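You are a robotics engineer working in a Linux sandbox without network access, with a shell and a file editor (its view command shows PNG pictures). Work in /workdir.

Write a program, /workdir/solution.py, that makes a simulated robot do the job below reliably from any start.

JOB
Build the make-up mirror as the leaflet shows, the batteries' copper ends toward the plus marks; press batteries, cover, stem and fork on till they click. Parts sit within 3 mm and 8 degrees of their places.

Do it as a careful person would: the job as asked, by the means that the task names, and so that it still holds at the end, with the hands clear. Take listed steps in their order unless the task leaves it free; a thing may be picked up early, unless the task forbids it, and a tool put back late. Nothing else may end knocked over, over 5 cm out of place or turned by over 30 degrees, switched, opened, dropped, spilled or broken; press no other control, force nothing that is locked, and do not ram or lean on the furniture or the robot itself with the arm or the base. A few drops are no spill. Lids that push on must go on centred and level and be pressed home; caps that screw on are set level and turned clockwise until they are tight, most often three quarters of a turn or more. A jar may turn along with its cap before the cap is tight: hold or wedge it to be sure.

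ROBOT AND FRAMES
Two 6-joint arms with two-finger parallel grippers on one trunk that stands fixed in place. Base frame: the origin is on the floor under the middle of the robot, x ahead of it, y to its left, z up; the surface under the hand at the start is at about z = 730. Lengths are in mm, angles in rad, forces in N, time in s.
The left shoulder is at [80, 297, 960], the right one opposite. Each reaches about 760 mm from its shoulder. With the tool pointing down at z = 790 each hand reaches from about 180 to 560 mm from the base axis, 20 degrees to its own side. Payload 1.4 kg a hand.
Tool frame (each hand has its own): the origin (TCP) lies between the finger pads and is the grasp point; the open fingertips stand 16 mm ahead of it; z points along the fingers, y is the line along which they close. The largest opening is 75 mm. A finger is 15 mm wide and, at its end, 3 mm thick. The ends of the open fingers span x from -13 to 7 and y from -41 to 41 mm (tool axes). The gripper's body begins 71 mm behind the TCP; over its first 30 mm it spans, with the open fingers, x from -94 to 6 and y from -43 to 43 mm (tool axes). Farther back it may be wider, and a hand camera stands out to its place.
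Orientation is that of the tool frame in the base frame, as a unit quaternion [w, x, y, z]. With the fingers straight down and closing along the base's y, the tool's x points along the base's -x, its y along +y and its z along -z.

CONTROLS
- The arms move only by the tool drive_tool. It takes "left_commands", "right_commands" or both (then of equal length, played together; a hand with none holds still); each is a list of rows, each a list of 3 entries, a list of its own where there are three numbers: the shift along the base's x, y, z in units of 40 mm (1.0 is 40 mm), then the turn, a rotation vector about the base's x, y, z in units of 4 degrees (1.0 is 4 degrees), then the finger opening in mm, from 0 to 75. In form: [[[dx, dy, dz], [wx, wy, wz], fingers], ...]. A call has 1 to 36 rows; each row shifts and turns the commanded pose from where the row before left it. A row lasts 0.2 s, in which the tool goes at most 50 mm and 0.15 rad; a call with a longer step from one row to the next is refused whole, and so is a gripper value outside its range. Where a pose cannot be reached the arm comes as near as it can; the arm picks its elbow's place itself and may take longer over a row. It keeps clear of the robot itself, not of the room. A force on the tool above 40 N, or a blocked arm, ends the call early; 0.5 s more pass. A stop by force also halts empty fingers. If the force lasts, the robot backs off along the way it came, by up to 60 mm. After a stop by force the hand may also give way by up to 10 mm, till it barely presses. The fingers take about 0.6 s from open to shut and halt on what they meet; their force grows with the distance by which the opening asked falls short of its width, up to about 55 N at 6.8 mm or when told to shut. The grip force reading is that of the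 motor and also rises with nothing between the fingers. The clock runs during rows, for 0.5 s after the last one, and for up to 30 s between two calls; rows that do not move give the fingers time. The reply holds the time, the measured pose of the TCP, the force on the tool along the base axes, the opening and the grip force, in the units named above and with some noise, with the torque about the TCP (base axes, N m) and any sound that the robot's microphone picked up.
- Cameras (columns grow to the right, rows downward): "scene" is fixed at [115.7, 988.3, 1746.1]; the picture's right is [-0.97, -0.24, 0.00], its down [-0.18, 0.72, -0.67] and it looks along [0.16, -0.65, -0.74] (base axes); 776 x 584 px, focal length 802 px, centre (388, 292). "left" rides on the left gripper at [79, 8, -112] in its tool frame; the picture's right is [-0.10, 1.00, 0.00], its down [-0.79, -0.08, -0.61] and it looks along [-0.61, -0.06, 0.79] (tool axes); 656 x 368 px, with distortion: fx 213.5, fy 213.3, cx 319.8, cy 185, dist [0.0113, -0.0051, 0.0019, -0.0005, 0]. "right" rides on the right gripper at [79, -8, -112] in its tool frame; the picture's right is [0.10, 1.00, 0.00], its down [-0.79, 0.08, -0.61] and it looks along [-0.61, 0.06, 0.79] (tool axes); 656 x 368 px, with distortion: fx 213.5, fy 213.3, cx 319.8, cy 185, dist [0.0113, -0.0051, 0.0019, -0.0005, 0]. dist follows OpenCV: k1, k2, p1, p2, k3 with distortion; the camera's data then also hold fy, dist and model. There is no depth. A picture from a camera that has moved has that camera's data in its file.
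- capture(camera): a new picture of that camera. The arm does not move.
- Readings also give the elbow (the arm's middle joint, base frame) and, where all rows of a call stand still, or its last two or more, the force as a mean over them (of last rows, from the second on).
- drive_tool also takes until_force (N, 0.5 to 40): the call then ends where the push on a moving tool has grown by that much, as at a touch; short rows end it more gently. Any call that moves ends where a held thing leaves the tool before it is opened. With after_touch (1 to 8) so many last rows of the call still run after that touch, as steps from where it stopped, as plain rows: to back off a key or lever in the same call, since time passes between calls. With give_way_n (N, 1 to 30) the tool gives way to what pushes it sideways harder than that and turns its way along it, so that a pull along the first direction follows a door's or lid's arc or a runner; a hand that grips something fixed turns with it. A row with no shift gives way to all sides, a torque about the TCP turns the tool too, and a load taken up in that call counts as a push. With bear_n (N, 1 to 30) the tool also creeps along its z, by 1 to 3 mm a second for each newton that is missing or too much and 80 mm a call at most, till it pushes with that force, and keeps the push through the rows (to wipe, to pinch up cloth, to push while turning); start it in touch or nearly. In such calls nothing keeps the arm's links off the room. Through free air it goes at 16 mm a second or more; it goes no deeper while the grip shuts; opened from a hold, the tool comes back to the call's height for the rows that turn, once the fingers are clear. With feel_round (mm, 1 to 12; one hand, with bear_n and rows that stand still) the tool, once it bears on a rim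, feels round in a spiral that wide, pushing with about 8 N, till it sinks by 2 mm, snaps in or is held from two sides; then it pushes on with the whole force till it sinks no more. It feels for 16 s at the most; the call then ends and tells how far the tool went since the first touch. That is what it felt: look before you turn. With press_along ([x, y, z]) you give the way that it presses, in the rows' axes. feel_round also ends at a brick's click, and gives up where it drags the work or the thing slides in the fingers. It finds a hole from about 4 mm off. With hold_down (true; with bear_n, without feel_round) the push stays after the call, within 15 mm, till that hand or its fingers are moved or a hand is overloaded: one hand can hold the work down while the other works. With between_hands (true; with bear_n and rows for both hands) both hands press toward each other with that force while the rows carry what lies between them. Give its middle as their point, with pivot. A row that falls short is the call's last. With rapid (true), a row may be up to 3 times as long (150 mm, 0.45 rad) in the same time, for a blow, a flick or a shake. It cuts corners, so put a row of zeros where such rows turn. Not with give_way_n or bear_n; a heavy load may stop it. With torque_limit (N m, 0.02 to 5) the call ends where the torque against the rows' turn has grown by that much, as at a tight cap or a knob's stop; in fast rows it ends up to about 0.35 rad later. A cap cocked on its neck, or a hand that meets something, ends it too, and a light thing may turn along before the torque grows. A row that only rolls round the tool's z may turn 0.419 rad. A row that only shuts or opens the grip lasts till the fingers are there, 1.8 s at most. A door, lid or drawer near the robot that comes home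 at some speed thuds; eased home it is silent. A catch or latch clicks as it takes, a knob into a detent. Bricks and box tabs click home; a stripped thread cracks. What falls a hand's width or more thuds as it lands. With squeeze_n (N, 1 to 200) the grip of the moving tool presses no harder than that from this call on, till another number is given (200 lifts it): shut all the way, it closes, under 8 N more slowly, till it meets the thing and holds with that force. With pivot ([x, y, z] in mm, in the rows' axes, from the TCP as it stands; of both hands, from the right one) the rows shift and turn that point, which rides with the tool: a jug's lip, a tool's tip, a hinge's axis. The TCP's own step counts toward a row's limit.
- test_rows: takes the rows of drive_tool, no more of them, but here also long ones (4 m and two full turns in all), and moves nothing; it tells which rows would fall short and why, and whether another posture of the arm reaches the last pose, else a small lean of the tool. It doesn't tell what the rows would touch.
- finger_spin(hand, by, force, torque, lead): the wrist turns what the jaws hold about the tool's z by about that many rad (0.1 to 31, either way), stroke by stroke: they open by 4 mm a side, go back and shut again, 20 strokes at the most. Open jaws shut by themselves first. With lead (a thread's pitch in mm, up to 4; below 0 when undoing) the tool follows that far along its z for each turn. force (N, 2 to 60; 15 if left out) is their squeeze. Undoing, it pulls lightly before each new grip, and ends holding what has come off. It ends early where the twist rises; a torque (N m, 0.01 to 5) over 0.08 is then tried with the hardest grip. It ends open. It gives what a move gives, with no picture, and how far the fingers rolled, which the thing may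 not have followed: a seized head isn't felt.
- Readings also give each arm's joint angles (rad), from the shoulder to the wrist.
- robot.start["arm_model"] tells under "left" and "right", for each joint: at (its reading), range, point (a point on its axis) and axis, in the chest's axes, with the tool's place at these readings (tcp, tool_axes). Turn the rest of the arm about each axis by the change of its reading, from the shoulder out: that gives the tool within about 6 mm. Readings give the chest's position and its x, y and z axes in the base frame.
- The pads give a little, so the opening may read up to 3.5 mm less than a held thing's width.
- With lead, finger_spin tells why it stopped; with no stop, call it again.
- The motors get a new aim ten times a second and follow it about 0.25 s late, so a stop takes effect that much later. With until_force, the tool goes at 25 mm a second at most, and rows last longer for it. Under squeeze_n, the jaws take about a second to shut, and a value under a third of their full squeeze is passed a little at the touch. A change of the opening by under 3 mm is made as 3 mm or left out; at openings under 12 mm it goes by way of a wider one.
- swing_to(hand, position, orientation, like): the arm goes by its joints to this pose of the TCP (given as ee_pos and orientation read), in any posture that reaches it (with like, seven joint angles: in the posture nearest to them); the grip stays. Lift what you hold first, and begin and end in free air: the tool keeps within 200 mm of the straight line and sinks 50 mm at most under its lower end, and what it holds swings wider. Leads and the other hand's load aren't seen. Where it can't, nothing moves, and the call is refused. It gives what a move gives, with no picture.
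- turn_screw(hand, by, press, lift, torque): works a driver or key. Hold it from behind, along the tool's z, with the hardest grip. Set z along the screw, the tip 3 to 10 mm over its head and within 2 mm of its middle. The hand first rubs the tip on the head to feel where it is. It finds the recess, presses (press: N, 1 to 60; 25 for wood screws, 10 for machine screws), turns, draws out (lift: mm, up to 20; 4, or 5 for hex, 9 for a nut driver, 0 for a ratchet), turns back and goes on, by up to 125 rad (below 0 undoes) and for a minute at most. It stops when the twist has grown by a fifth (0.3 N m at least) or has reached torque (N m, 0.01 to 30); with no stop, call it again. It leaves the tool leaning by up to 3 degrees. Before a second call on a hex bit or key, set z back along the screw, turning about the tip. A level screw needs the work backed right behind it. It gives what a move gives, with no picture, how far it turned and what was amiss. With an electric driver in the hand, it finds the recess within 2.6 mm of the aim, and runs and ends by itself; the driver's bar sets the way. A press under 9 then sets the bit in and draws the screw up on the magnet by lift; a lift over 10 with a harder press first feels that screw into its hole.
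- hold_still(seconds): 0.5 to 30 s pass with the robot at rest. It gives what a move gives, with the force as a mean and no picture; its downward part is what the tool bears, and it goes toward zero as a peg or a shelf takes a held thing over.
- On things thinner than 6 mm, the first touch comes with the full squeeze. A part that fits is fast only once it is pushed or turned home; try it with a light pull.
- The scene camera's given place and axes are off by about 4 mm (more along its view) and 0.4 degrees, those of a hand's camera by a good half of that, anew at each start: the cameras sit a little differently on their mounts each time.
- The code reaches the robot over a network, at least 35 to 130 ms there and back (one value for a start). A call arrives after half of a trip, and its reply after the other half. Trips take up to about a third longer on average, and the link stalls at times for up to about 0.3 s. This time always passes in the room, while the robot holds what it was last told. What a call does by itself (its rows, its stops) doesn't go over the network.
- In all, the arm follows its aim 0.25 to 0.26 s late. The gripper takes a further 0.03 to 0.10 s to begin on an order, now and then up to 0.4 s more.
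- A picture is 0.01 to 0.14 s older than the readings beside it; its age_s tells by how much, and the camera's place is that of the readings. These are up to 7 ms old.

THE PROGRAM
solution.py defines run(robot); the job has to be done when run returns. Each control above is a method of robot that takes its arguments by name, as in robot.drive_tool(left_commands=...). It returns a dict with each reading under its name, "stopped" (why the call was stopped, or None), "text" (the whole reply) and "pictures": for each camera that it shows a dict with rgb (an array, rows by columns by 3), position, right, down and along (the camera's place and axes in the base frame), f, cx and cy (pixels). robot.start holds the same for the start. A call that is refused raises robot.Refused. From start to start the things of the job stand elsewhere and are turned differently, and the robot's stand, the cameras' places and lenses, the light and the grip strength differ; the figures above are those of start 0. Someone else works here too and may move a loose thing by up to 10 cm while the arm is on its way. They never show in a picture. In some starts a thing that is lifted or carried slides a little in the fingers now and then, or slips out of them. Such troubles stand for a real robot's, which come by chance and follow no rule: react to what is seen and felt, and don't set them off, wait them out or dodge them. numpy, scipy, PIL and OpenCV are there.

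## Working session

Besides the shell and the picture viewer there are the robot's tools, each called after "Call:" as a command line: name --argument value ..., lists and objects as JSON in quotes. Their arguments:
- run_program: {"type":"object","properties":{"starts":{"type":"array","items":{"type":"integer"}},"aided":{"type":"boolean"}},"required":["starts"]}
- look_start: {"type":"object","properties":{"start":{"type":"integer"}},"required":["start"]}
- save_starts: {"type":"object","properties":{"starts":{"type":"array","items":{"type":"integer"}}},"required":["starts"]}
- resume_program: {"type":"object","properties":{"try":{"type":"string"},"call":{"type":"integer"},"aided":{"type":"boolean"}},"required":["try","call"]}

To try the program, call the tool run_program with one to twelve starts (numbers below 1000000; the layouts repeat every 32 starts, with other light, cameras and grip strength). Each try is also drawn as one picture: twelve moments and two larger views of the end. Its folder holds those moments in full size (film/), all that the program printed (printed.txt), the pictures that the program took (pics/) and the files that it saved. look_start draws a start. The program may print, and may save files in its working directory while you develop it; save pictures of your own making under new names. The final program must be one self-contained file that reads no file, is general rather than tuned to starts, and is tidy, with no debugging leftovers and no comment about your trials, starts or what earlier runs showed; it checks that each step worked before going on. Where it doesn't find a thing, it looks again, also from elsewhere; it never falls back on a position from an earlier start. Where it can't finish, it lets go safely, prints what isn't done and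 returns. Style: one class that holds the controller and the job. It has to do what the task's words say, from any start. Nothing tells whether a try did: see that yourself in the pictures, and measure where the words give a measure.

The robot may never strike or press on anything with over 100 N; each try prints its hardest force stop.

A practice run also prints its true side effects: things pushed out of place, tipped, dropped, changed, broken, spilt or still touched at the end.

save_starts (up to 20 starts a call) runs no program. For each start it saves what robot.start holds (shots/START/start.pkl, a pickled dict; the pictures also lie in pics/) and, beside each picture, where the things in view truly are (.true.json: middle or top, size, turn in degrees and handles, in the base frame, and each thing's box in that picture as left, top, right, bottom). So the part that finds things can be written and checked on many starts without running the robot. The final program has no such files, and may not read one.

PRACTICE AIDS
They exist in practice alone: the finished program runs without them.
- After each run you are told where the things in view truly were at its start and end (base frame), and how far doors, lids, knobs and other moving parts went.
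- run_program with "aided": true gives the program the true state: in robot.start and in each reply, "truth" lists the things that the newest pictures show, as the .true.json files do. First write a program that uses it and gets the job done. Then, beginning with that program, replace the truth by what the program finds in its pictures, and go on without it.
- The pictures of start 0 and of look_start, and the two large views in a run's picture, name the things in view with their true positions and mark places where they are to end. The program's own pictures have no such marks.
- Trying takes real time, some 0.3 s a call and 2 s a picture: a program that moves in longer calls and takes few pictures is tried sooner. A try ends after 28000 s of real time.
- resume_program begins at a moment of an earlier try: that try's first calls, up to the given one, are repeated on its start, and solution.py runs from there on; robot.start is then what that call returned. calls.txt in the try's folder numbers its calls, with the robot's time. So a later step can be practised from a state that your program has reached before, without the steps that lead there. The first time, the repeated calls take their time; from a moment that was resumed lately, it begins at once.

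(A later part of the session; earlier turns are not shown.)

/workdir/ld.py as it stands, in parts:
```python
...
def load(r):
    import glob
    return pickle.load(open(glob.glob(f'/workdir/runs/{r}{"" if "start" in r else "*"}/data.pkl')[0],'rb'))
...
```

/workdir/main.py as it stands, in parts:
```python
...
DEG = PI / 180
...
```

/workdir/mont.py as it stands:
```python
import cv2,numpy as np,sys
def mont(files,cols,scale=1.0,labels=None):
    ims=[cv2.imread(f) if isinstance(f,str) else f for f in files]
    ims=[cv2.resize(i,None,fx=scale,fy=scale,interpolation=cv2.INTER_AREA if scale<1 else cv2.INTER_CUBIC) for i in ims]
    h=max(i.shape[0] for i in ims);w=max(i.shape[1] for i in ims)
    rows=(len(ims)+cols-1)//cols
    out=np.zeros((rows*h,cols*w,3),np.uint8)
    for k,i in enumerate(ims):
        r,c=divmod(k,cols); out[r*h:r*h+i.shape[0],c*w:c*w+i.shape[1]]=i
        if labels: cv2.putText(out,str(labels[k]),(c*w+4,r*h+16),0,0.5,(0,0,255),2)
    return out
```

Call:
run_program --starts '[84,108,102]' --aided true

```text
start 84: the program ran to its end; ended at 732 s after 359 calls; force stops 0; side effects: none; picture: runs/034_start84/film.png
truly, at the start (base frame, mm): earring dish middle [418.0, -321.0, 749.0], turned 60.0 degrees; round mirror middle [656.0, -228.0, 799.0], turned -86.0 degrees; battery middle [371.0, 247.0, 742.0], turned 32.0 degrees; battery middle [704.0, 161.0, 744.0], turned -166.0 degrees; battery cover middle [389.0, 69.0, 750.0], turned 164.0 degrees; mirror stem middle [687.0, -48.0, 754.0], turned 32.0 degrees; mirror fork middle [534.0, 236.0, 751.0], turned -51.0 degrees; blue work board middle [556.0, -9.0, 766.0], turned -86.0 degrees; mirror base middle [576.0, -8.0, 758.0], turned -86.0 degrees
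truly, at the end (base frame, mm): earring dish middle [528.0, -91.0, 774.0], turned -49.0 degrees; round mirror middle [532.0, -28.0, 934.0], turned -94.0 degrees; battery cover middle [536.0, 36.0, 774.0], turned -94.0 degrees; mirror stem middle [531.0, -28.0, 812.0], turned -94.0 degrees; mirror fork middle [531.0, -28.0, 896.0], turned 86.0 degrees
~+Pfirs +Pseco +Pcove +dish ~-+Pstem ~+Pfork D~[315 mirror slipped out of the fingers]+mirr [348 dish is not where it was left]dish  real 1599 cpu 79

start 108: the program ran to its end; ended at 728 s after 327 calls; force stops 0; side effects: none; picture: runs/034_start108/film.png
truly, at the start (base frame, mm): earring dish middle [401.0, -348.0, 752.0], turned -70.0 degrees; round mirror middle [621.0, -259.0, 799.0], turned -87.0 degrees; battery middle [357.0, -3.0, 742.0], turned -148.0 degrees; battery middle [383.0, 107.0, 747.0], turned -164.0 degrees; battery cover middle [451.0, 273.0, 752.0], turned -108.0 degrees; mirror stem middle [556.0, -233.0, 754.0], turned 102.0 degrees; mirror fork middle [575.0, 210.0, 751.0], turned -67.0 degrees
truly, at the end (base frame, mm): earring dish middle [508.0, -66.0, 780.0], turned -121.0 degrees; round mirror middle [626.0, -218.0, 746.0], turned -136.0 degrees; battery cover middle [511.0, 84.0, 774.0], turned 86.0 degrees; mirror stem middle [507.0, 20.0, 812.0], turned 174.0 degrees; mirror fork middle [507.0, 20.0, 896.0], turned 175.0 degrees
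Giving up: the mirror slipped out of the fingers; the mirror cannot be moved by either hand.
Not fitted: mirror.
+Pfirs +Pseco +Pcove +dish ~+Pstem ~+Pfork [258 mirror slipped out of the fingers][265 mirror cannot be moved by either hand][271 mirror cannot be moved by either hand][277 mirror cannot be moved by either hand][283 mirror cannot be moved by either hand][289 mirror cannot be moved by either hand][295 mirror cannot be moved by either hand][301 mirror cannot be moved by either hand][307 mirror cannot be moved by either hand][313 mirror cannot be moved by either hand][320 mirror cannot be moved by either hand][326 mirror cannot be moved by either hand] real 1459 cpu 82

start 102: the program ran to its end; ended at 591 s after 284 calls; force stops 0; side effects: none; picture: runs/034_start102/film.png
truly, at the start (base frame, mm): earring dish middle [408.0, -415.0, 747.0], turned 115.0 degrees; round mirror middle [565.0, -306.0, 799.0], turned -96.0 degrees; battery middle [665.0, -24.0, 744.0], turned -180.0 degrees; battery middle [548.0, 116.0, 747.0], turned -52.0 degrees; battery cover middle [372.0, 151.0, 751.0], turned 32.0 degrees; mirror stem middle [372.0, -105.0, 754.0], turned 35.0 degrees; mirror fork middle [538.0, 182.0, 751.0], turned 55.0 degrees; blue work board middle [503.0, -74.0, 766.0], turned -96.0 degrees; mirror base middle [523.0, -76.0, 758.0], turned -96.0 degrees
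truly, at the end (base frame, mm): earring dish middle [516.0, -139.0, 774.0], turned -150.0 degrees; round mirror middle [523.0, -75.0, 934.0], turned -96.0 degrees; battery cover middle [529.0, -12.0, 774.0], turned 84.0 degrees; mirror stem middle [523.0, -76.0, 812.0], turned -95.0 degrees; mirror fork middle [523.0, -76.0, 896.0], turned 85.0 degrees
~[59 first battery is not where it was]+Pfirs ~+Pseco +Pcove +dish +Pstem +Pfork +mirr dish  real 1240 cpu 63
```

```bash
cd /workdir; for r in 84 108; do echo == $r; cat runs/034_start$r/log.txt | cut -c1-220 | head -70; done
```

```text
== 84
  40 plan first  l w14 tilt 39 47 cost 9.7 spot
  49 plan first  l w14 tilt False 48 cost 5.8 spot
  57 plan first  l w14 tilt 23 25 cost 2.9 seat
  78 peck True t3(0.7 -0.7 18.0) (-1.5 0.2 7.4) j(-0.2 -0.1 3.4) (0.3 -0.5 3.2)
  81 press True 2 8N[ 0.1 -0.8 -2.5]
  84 first battery DONE  t=188
  84 plan second l w14 tilt 32 19 cost 2.1 seat
  106 peck True t4(-0.3 3.6 12.6) (1.8 1.0 7.1) j(0.0 2.0 3.5) (1.7 0.8 3.5)
  109 press True 2 9N[-0.5 -1.3 -4.9]
  112 second battery DONE  t=236
  112 plan cover l w55 tilt 6 15 cost 1.0 seat
  123 upset cover [-2.1  0.1 -0.5  0.3  0.5  0.1] 0.60
  131 peck True t2(0.5 -0.5 19.6) (0.5 0.2 17.5) j(0.2 0.5 4.2) (-0.2 1.1 3.9)
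  135 press True 3 16N[ 0.3 -1.  -3.2]
  138 cover DONE  t=279
  138 plan dish r w57 tilt 0 19 cost 0.9 seat
  154 peck True t0(-0.6 -0.3 11.8) (-1.7 -0.3 1.3) (-1.7 0.5 1.2)
  163 dish DONE [-0.9  0.8  0.5 -0.1 -0.   0.2] t=330
  163 plan stem r w18 tilt 36 11 cost 11.6 spot
  171 plan stem r w18 tilt False 6 cost 5.2 spot
  178 plan stem r w18 tilt 21 70 cost 3.7 seat
  200 peck False t2(-0.1 0.4 20.4) (-2.5 2.5 15.1) j(-2.5 1.8 14.8) j(-0.9 1.8 13.9)
  207 peck True t1(0.8 0.2 22.2) (-0.6 0.8 13.5) j(-0.2 -0.5 8.2) (-1.6 -0.3 1.5)
  212 press True 4 22N[-0.   0.8 -0.6]
  215 stem DONE  t=435
  215 plan fork l w10 tilt 52 40 cost 5.9 spot
  224 plan fork l w10 tilt False 39 cost 5.3 spot
  232 plan fork l w10 tilt 30 29 cost 2.5 seat
  253 peck True t2(-0.9 0.2 20.4) (-0.3 0.2 13.1) j(0.7 0.2 1.3) (-0.2 -0.5 1.7)
  268 press True 4 22N[-2.2  0.5 -3.1]
  270 fork DONE  t=547
  270 plan mirror r w14 tilt 51 74 cost 38.9 spot
  270 plan mirror r w14 tilt 70 70 cost 6.0 seat
  270 plan mirror r w14 tilt 51 50 cost 3.2 seat
  270 plan mirror r w14 tilt 41 40 cost 2.7 seat
  305 drawn 8 [ 11.5 -38.8   0.    0.    0.   -6.3]
  305 plan mirror r w14 tilt 41 40 cost 2.7 seat
  314 plan mirror r w14 tilt False 74 cost 35.6 spot
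   315 TEXT ['stopped in row 20 (right hand): the held thing left the tool; the commanded pose is now the measured one']
  315 TROUBLE the mirror slipped out of the fingers
  321 upset base [ 3.2 -7.2  0.   0.   0.  -1.2] 0.53
  321 spot mirror True [ 580.5 -255.9  799.6]
  321 plan mirror r w14 tilt 40 40 cost 2.6 seat
  325 upset mirror [-0.4 -3.7  0.8 -4.5 -0.6  2.1] 0.39
  339 peck True t0(-0.4 -0.3 28.6) (0.1 -0.1 11.8) (0.4 0.0 0.6)
  348 upset mirror [-0.4  1.8 -0.6  0.2  1.4 -0.3] 0.49
  348 mirror DONE [ 0.3 -1.  -0.2  0.3 -0.2 -0.6] t=693
  348 TROUBLE the dish is not where it was left
  354 spot dish True [530.2 -90.5 776.4]
  358 dish DONE [-1.1  0.4  0.9  0.3  0.2 -0.5] t=726
== 108
  40 plan first  l w14 tilt 13 25 cost 2.5 seat
  58 peck True t2(0.4 0.8 16.0) (1.8 -0.3 6.7) (0.8 0.2 6.9) j(-0.2 0.3 5.0)
  60 press True 1 5N[-0.1 -0.3 -3.3]
  63 upset first battery [-3.   0.7 -0.1 -0.1 -0.6 -0.3] 0.59
  63 first battery DONE  t=147
  63 plan second r w14 tilt 12 23 cost 2.5 seat
  85 peck True t4(-0.2 -0.7 15.2) (-1.8 -0.5 6.2) (-1.1 0.3 5.2)
  88 press True 2 10N[-0.9  1.8 -7.3]
  91 second battery DONE  t=196
  91 plan cover l w55 tilt 33 32 cost 1.6 seat
  109 peck True t1(-0.8 0.6 21.3) (-1.7 1.0 5.9) (0.1 0.0 2.5)
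  112 press True 2 14N[ 1.   2.3 -0.8]
  115 cover DONE  t=246
  115 plan dish r w57 tilt 19 20 cost 0.4 seat
  135 peck True t4(-0.6 0.8 7.6) (-0.9 1.1 4.2) j(1.7 1.9 -0.4) (1.9 1.9 0.2)
  144 dish DONE [ 0.1  1.4  0.5  0.2 -0.2 -0. ] t=301
  144 plan stem r w18 tilt 33 21 cost 6.8 spot
  152 plan stem r w18 tilt False 26 cost 4.4 spot
  160 plan stem r w18 tilt 33 60 cost 3.0 seat
  181 peck True t1(0.3 -0.2 21.5) (-1.5 0.6 13.6) j(-3.0 -2.7 2.0) (0.7 -0.7 2.0)
  187 press True 5 23N[ 2.   6.7 -6.8]
  190 stem DONE  t=400
  190 plan fork l w10 tilt 5 0 cost 4.7 spot
  199 plan fork l w10 tilt False 0 cost 3.8 spot
  208 plan fork r w10 tilt 52 40 cost 2.4 seat
  232 peck True t4(1.6 -2.0 18.4) (0.7 2.3 13.8) j(-0.9 -0.7 2.4) (0.2 -0.6 1.7)
  247 press True 4 21N[-1.3  0.6 -4.9]
  249 fork DONE  t=519
  249 plan mirror r w14 tilt 41 40 cost 3.7 seat
  257 upset base [ 2.7 -5.4  0.   0.   0.  -1.2] 0.62
   258 TEXT ['heard: thud', 'stopped in row 36 (right hand): the held thing left the tool; the commanded pose is now the measured one']
  258 TROUBLE the mirror slipped out of the fingers
  265 spot mirror True [ 625.1 -219.5  746.1]
  265 TROUBLE the mirror cannot be moved by either hand
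  271 spot mirror True [ 625.4 -218.9  745.8]
  271 TROUBLE the mirror cannot be moved by either hand
  277 spot mirror True [ 625.8 -219.5  745.9]
  277 TROUBLE the mirror cannot be moved by either hand
  283 spot mirror True [ 625.8 -219.8  746.9]
  283 TROUBLE the mirror cannot be moved by either hand
  289 spot mirror True [ 624.1 -219.1  746.4]
  289 TROUBLE the mirror cannot be moved by either hand
  295 spot mirror True [ 624.3 -219.1  746.4]
  295 TROUBLE the mirror cannot be moved by either hand
  301 spot mirror True [ 624.6 -220.2  746.2]
  301 TROUBLE the mirror cannot be moved by either hand
  307 spot mirror True [ 624.8 -219.4  746.6]
  307 TROUBLE the mirror cannot be moved by either hand
  313 spot mirror True [ 626.1 -218.4  745.6]
  313 TROUBLE the mirror cannot be moved by either hand
  320 spot mirror True [ 625.  -218.6  747.6]
  320 TROUBLE the mirror cannot be moved by either hand
  326 spot mirror True [ 625.1 -220.8  746.2]
  326 TROUBLE the mirror cannot be moved by either hand
```

View /workdir/runs/034_start108/film.png

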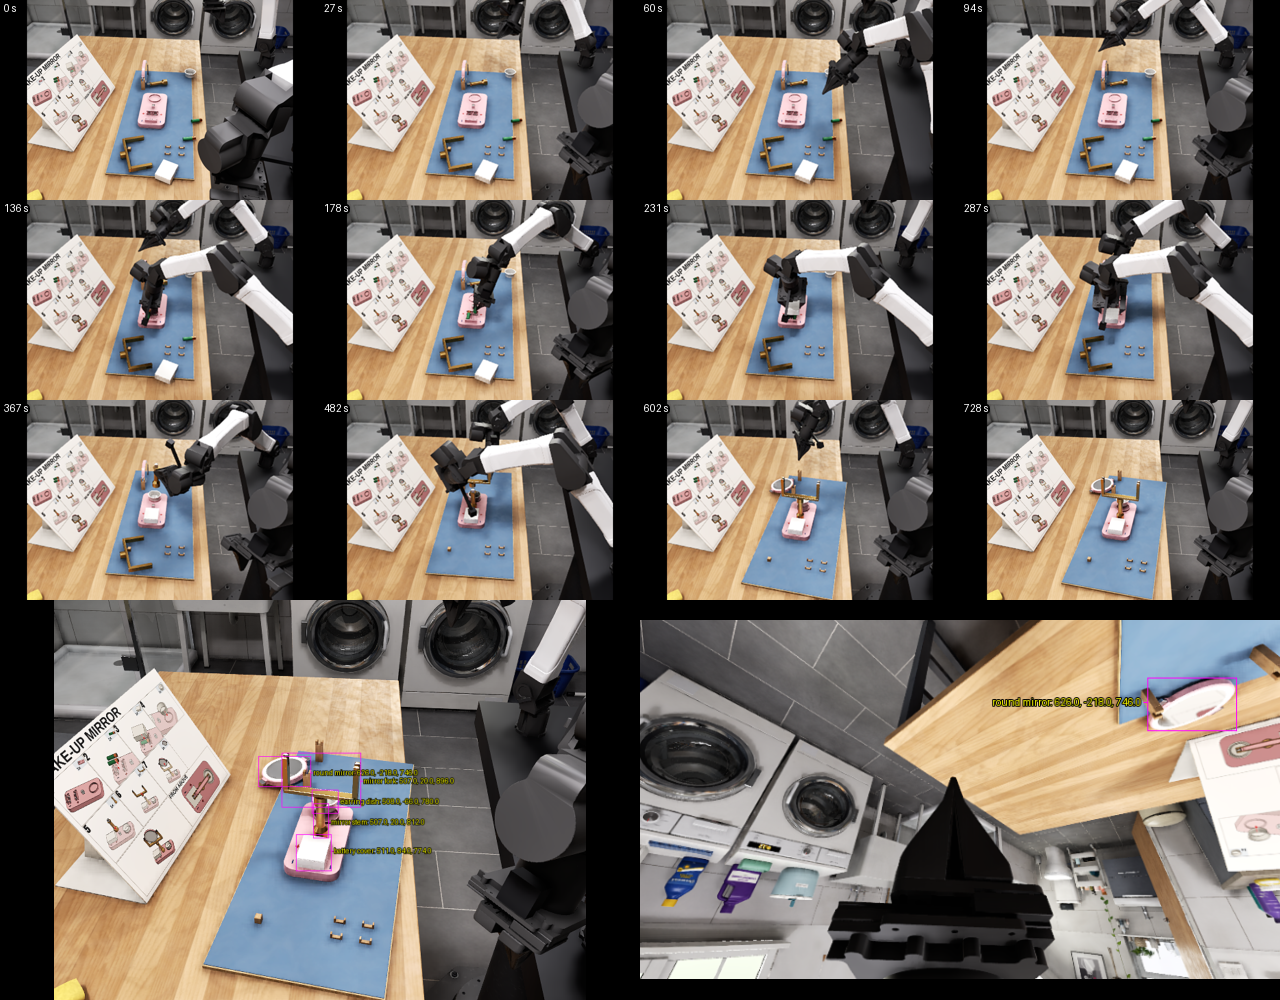

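```bash
cd /workdir && cat ld.py; cat > t67.py <<'EOF'
from dv import *
import sys
d=load(sys.argv[1]);a,b=int(sys.argv[2]),int(sys.argv[3])
mv={m[0]:m for m in d['moves']}
vs={v['call']:v for v in d['views']}
for n,name,k,x in d['calls']:
    if a<=n<=b:
        if name=='capture':
            v=vs[n];print(n,'look',v['hand'],{k:np.round(s[:2],2).tolist() for k,s in v['scores'].items()},[(t['name'],t['centre']) for t in (v['truth'] or []) if sys.argv[4] in t['name']][:1],[v['after'][k][1][:3,3] for k in v['after'] if k in sys.argv[4]]);continue
        h='left' if 'left_commands' in k else 'right'
        print(n,h[0],len(k.get(h+'_commands',[])),np.array(x[h+'_ee_pos']),'F',x[h+'_contact_force'],'gap',x[h+'_finger_gap'],*(( 'q',mv[n][3]/DEG,'err',mv[n][6]) if n in mv else ()))
EOF
python t67.py 034_start108 249 260 'round mirror'; python t67.py 034_start84 270 333 'round mirror'
```

```text
import pickle,cv2,numpy as np
from mont import mont
def load(r):
    import glob
    return pickle.load(open(glob.glob(f'/workdir/runs/{r}{"" if "start" in r else "*"}/data.pkl')[0],'rb'))
def bgr(p): return np.ascontiguousarray(p['rgb'][:,:,::-1])
249 r 6 [540.7 -36.4 945.5] F [0.6, 0.3, -0.6] gap 0.0 q [ 22.68  52.62  41.31  71.25   1.99 -83.61] err [-1.13 -0.18 -0.08]
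250 r 31 [ 624.4 -297.2  904.6] F [-4.0, 1.1, -0.1] gap 36.0 q [ -8.16  65.47  26.73  81.13  41.09 104.76] err [ 1.91 -5.01 -3.26]
251 look right {'board': [0.75, 132.14], 'base': [0.62, 121.12], 'mirror': [0.48, 246.17]} [('round mirror', [621.0, -259.0, 799.0])] [array([ 621.17, -260.5 ,  799.79])]
252 r 10 [ 620.5 -269.3  879.3] F [3.8, -1.3, -0.1] gap 36.0 q [ -4.97  59.8   44.64  65.15  41.1  101.31] err [ 0.45 -0.87 -1.36]
253 look right {'board': [0.73, 127.28], 'base': [0.57, 135.81], 'mirror': [0.46, 161.38]} [('round mirror', [621.0, -259.0, 799.0])] [array([ 621.18, -261.08,  800.51])]
254 r 6 [ 624.4 -254.7  860.8] F [-0.3, 0.4, 0.1] gap 36.0 q [-3.4  60.99 46.45 60.87 40.64 99.17] err [ 0.04 -2.16 -2.3 ]
255 r 3 [ 618.9 -255.1  860.4] F [-0.3, -0.7, 6.7] gap 15.6
256 r 8 [ 611.8 -261.9  863. ] F [-4.0, 1.5, -11.6] gap 13.6 q [-3.53 65.58 35.05 74.45 37.95 96.15] err [-13.19  -7.14 -41.52]
257 look right {'board': [0.5, 120.82], 'base': [0.62, 104.17], 'mirror': [0.49, 197.61]} [('round mirror', [606.0, -265.0, 799.0])] [array([ 609.65, -268.99,  801.92])]
258 r 36 [ 565.1 -140.  1168.6] F [-0.4, -0.5, 0.2] gap 0.0
259 l 24 [ 250.3  473.3 1040.7] F [1.2, 1.2, 1.2] gap 0.0 q [ 43.91 -10.85  99.32  69.79   0.44   0.61] err [-3.89  3.34  1.41]
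260 r 16 [ 603.5 -166.6  935.2] F [0.0, 0.3, 0.8] gap 0.0 q [17.44 43.75 62.68 46.8   1.37 85.84] err [ 2.09 -0.4   3.36]
270 r 6 [563.9 -16.7 924. ] F [3.2, 2.5, 0.3] gap 0.0 q [34.64 50.43 49.85 54.98 -2.08 86.12] err [ 0.85 -0.46 -0.91]
271 r 36 [ 572.6 -167.4  951.5] F [-4.9, -1.4, -2.0] gap 36.0
272 r 10 [ 629.2 -230.5  908.7] F [-3.2, -0.6, 0.3] gap 36.0 q [  2.47  49.98  53.33  52.25   0.77 -88.84] err [2.49 0.02 2.18]
273 look right {'board': [0.6, 89.6], 'mirror': [0.42, 261.21]} [('round mirror', [656.0, -228.0, 799.0])] [array([ 656.15, -227.47,  799.28])]
274 r 10 [ 645.7 -228.5  869.8] F [-4.2, -0.1, -0.9] gap 36.0 q [  2.58  56.5   49.89  49.59  -0.29 -89.07] err [ 2.11 -2.75  0.32]
275 look right {'board': [0.62, 68.0], 'mirror': [0.41, 284.85]} [('round mirror', [656.0, -228.0, 799.0])] [array([ 656.13, -227.58,  799.46])]
276 r 2 [ 644.5 -228.2  871.1] F [0.6, 0.4, 0.0] gap 36.0 q [  2.58  56.4   50.06  49.6    0.5  -89.1 ] err [ 1.17 -0.3   0.64]
277 r 6 [ 653.9 -229.3  848.9] F [-3.9, -1.2, 1.1] gap 36.0 q [  2.54  59.64  48.91  47.02   0.31 -88.65] err [ 0.46 -1.13  1.31]
278 r 3 [ 645.9 -229.4  851.4] F [-4.7, -0.5, 4.3] gap 16.7
279 r 3 [ 644.8 -230.7  852.3] F [9.6, 2.9, -0.6] gap 17.2 q [  2.57  56.79  53.8   45.41   0.67 -89.24] err [ 6.77  4.9  -0.37]
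280 look right {'board': [0.69, 65.0]} [('round mirror', [655.0, -228.0, 799.0])] [array([ 654.99, -228.28,  799.48])]
281 r 5 [ 644.1 -231.   852.3] F [10.7, 2.9, -3.8] gap 17.3 q [  2.57  55.01  57.65  42.02   0.56 -89.77] err [14.13  7.68 -0.21]
282 look right {'board': [0.65, 63.0]} [('round mirror', [655.0, -228.0, 799.0])] [array([ 655.01, -228.31,  799.49])]
283 r 6 [ 641.7 -231.7  852.1] F [14.1, 2.8, -3.8] gap 17.7 q [  2.58  52.52  62.97  37.38   0.33 -90.33] err [20.24 10.01  0.23]
284 look right {'board': [0.65, 59.0]} [('round mirror', [654.0, -229.0, 799.0])] [array([ 654.06, -228.82,  799.5 ])]
285 r 8 [ 627.6 -238.   853. ] F [10.8, 2.2, -2.0] gap 17.2 q [  2.13  49.69  67.24  37.73  -0.28 -91.12] err [13.16  5.92  0.65]
286 look right {'board': [0.64, 61.0]} [('round mirror', [639.0, -235.0, 799.0])] [array([ 639.6 , -235.53,  799.5 ])]
287 r 6 [ 626.9 -238.3  852.8] F [13.4, 2.4, -4.4] gap 17.3 q [  2.15  48.14  70.71  34.05  -0.36 -91.53] err [21.19  8.64  1.16]
288 look right {'board': [0.64, 61.0]} [('round mirror', [639.0, -236.0, 800.0])] [array([ 640.  , -235.52,  799.5 ])]
289 r 8 [ 613.  -243.6  853.6] F [7.9, 0.8, -2.0] gap 17.0 q [  1.83  45.12  75.46  33.34  -1.06 -92.43] err [15.01  5.53  1.97]
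290 look right {'board': [0.63, 62.0]} [('round mirror', [625.0, -242.0, 800.0])] [array([ 626.73, -241.36,  799.5 ])]
291 r 6 [ 611.9 -243.9  853.4] F [12.2, 3.9, -4.6] gap 17.2 q [  1.85  44.06  77.9   30.75  -1.13 -92.71] err [22.4   7.93  1.9 ]
292 look right {'board': [0.66, 60.0]} [('round mirror', [625.0, -242.0, 800.0])] [array([ 626.26, -241.54,  799.49])]
293 r 8 [ 594.5 -249.8  854.3] F [7.7, 0.9, -1.2] gap 16.5 q [  1.41  41.    82.15  31.56  -1.73 -93.75] err [12.21  3.75  2.66]
294 look right {'board': [0.62, 63.0]} [('round mirror', [607.0, -248.0, 800.0])] [array([ 607.83, -247.97,  799.49])]
295 r 6 [ 593.8 -250.1  854.2] F [10.3, 2.1, -2.8] gap 16.7 q [  1.43  39.93  84.64  28.65  -1.82 -94.15] err [20.28  5.8   2.9 ]
296 look right {'board': [0.65, 62.0]} [('round mirror', [607.0, -248.0, 800.0])] [array([ 608.15, -247.91,  799.48])]
297 r 7 [ 580.1 -253.4  854.7] F [7.5, 1.4, -1.5] gap 16.3 q [  1.26  37.42  88.3   28.65  -2.41 -95.  ] err [14.13  4.2   3.14]
298 look right {'board': [0.64, 63.0]} [('round mirror', [593.0, -252.0, 800.0])] [array([ 594.1 , -251.75,  799.48])]
299 r 2 [ 580.3 -250.2  854.7] F [2.3, -1.4, -0.1] gap 16.3
300 r 3 [ 580.4 -250.6  854.8] F [0.8, 0.4, 0.2] gap 36.4
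301 r 8 [ 562.2 -248.1  895.4] F [3.8, -0.2, -0.4] gap 36.4 q [  1.39  30.33  90.16  33.53  -2.35 -95.12] err [ 1.53 -1.32 -0.12]
302 r 10 [ 517.4 -276.4  831.7] F [0.4, -0.4, 1.1] gap 0.0 q [ -0.48  31.15 100.93  27.77  -5.23 -84.89] err [ 0.59 -0.11  1.37]
303 look right {'board': [0.64, 62.0], 'mirror': [0.47, 381.07]} [('round mirror', [594.0, -252.0, 799.0])] [array([ 593.83, -251.48,  799.51])]
304 r 20 [ 673.2 -327.9  865.6] F [-0.6, 0.6, 1.5] gap 0.0 q [ -18.9    78.23   43.52   17.19   67.41 -100.65] err [ 5.07 -2.12  2.05]
305 look right {'board': [0.64, 83.45], 'base': [0.48, 96.59], 'mirror': [0.48, 157.47]} [('round mirror', [594.0, -252.0, 799.0])] [array([ 593.71, -251.47,  800.03])]
306 r 13 [ 575.8 -308.7  897.2] F [3.1, -2.1, -0.2] gap 36.0 q [-17.35  58.06  53.37  65.25  41.28 -80.59] err [ 0.08 -1.2  -2.12]
307 look right {'board': [0.58, 131.0], 'base': [0.6, 134.62], 'mirror': [0.4, 249.64]} [('round mirror', [594.0, -252.0, 799.0])] [array([ 594.21, -251.54,  800.06])]
308 r 10 [ 589.2 -282.5  869.2] F [0.0, -0.4, 1.2] gap 36.0 q [-13.99  59.82  56.28  57.43  41.28 -85.09] err [2.51 0.77 2.37]
309 look right {'board': [0.64, 127.0], 'base': [0.61, 153.99], 'mirror': [0.42, 247.4]} [('round mirror', [594.0, -252.0, 799.0])] [array([ 594.05, -251.52,  800.04])]
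310 r 2 [ 586.2 -284.8  867. ] F [-0.6, 0.0, -0.6] gap 36.0 q [-13.95  59.85  56.25  58.18  40.31 -84.71] err [-0.    0.59 -0.62]
311 r 6 [ 592.7 -268.5  849.1] F [0.4, 0.4, 1.1] gap 36.0 q [-12.36  61.49  57.53  53.63  40.81 -86.91] err [ 0.87 -0.73  0.5 ]
312 r 3 [ 589.  -267.9  849.3] F [-2.2, -3.2, 4.7] gap 16.0
313 r 9 [ 584.3 -269.6  855.8] F [2.2, 1.9, -10.4] gap 14.5 q [-11.63  61.59  54.56  58.95  37.62 -82.34] err [ -4.45   1.98 -41.17]
314 look right {'board': [0.67, 110.0], 'base': [0.59, 138.73], 'mirror': [0.48, 187.2]} [('round mirror', [592.0, -252.0, 802.0])] [array([ 594.15, -251.42,  802.78])]
315 r 26 [ 548.3 -274.4  859.3] F [1.8, -0.8, 0.1] gap 0.0
316 r 9 [ 587.2 -337.4  892.4] F [-2.1, 0.7, 0.7] gap 0.0 q [-20.95  47.5   80.91  23.77  49.05 -77.32] err [ 0.41 -0.79  0.4 ]
317 look right {'board': [0.19, 95.0]} [('round mirror', [580.0, -257.0, 799.0])] [array([ 588.05, -249.52,  747.43])]
318 r 15 [ 606.8 -195.   904.8] F [-1.3, -0.3, 0.5] gap 0.0 q [ 12.28  43.    65.54  46.87 -18.47 -95.94] err [-2.09  0.56  0.14]
319 look right {'board': [0.33, 101.26]} [('round mirror', [580.0, -257.0, 799.0])] [array([ 587.89, -250.24,  747.43])]
320 r 21 [ 581.  -368.   849.2] F [-1.7, 0.3, 0.3] gap 0.0 q [ -26.1    63.81   69.17   41.7    64.6  -102.34] err [-0.71 -3.27 -0.32]
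321 look right {'board': [0.08, 180.1], 'base': [0.53, 186.82]} [('round mirror', [580.0, -257.0, 799.0])] [array([ 587.86, -250.23,  747.43])]
322 r 11 [ 569.8 -316.1  889.2] F [-3.2, 2.2, -0.5] gap 36.0 q [-18.09  67.38  36.82  80.83  40.18 -75.88] err [-1.23 -1.23  0.97]
323 look right {'board': [0.1, 131.0], 'base': [0.58, 120.48], 'mirror': [0.45, 250.35]} [('round mirror', [580.0, -257.0, 799.0])] [array([ 583.88, -257.14,  800.04])]
324 r 8 [ 570.5 -298.4  863. ] F [3.4, -2.3, -0.2] gap 36.0 q [-16.57  59.01  59.8   58.85  41.83 -81.03] err [-1.5  -3.01 -1.49]
325 look right {'board': [0.08, 123.0], 'base': [0.57, 125.99], 'mirror': [0.39, 286.73]} [('round mirror', [580.0, -257.0, 799.0])] [array([ 580.16, -256.5 ,  800.5 ])]
326 r 2 [ 572.9 -293.8  867.1] F [-1.9, 1.1, -0.2] gap 36.0 q [-15.6   58.85  58.1   60.41  40.35 -82.49] err [1.01 0.17 2.19]
327 r 6 [ 577.5 -280.4  847.6] F [-4.7, 1.4, 0.4] gap 36.0 q [-13.95  65.62  49.42  65.59  40.29 -81.5 ] err [ 0.44 -0.35  1.05]
328 r 3 [ 575.6 -280.6  848.6] F [-4.5, 0.4, 1.3] gap 13.9
329 r 9 [ 573.9 -282.5  889.5] F [0.7, -0.5, -3.8] gap 13.6 q [-13.8   64.13  42.61  75.1   39.15 -78.99] err [-2.24  0.22 -5.18]
330 look right {'board': [0.67, 133.0], 'base': [0.61, 144.92], 'mirror': [0.46, 130.61]} [('round mirror', [579.0, -257.0, 838.0])] [array([ 582.39, -256.05,  840.87])]
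331 r 28 [ 529.6  -56.  1029.1] F [-2.6, -0.9, -2.3] gap 13.6 q [  12.94   46.65   42.47   77.7    37.   -111.43] err [-1.33 -0.79 -4.25]
332 look right {'board': [0.47, 173.18], 'base': [0.84, 58.3], 'mirror': [0.39, 195.32]} [('round mirror', [531.0, -31.0, 980.0])] [array([531.74, -29.91, 982.56])]
333 r 4 [ 532.1  -56.1 1012.4] F [4.8, 0.0, -0.3] gap 13.6 q [  12.91   45.74   48.57   72.44   36.92 -111.67] err [ 0.68 -0.45 -3.67]
```

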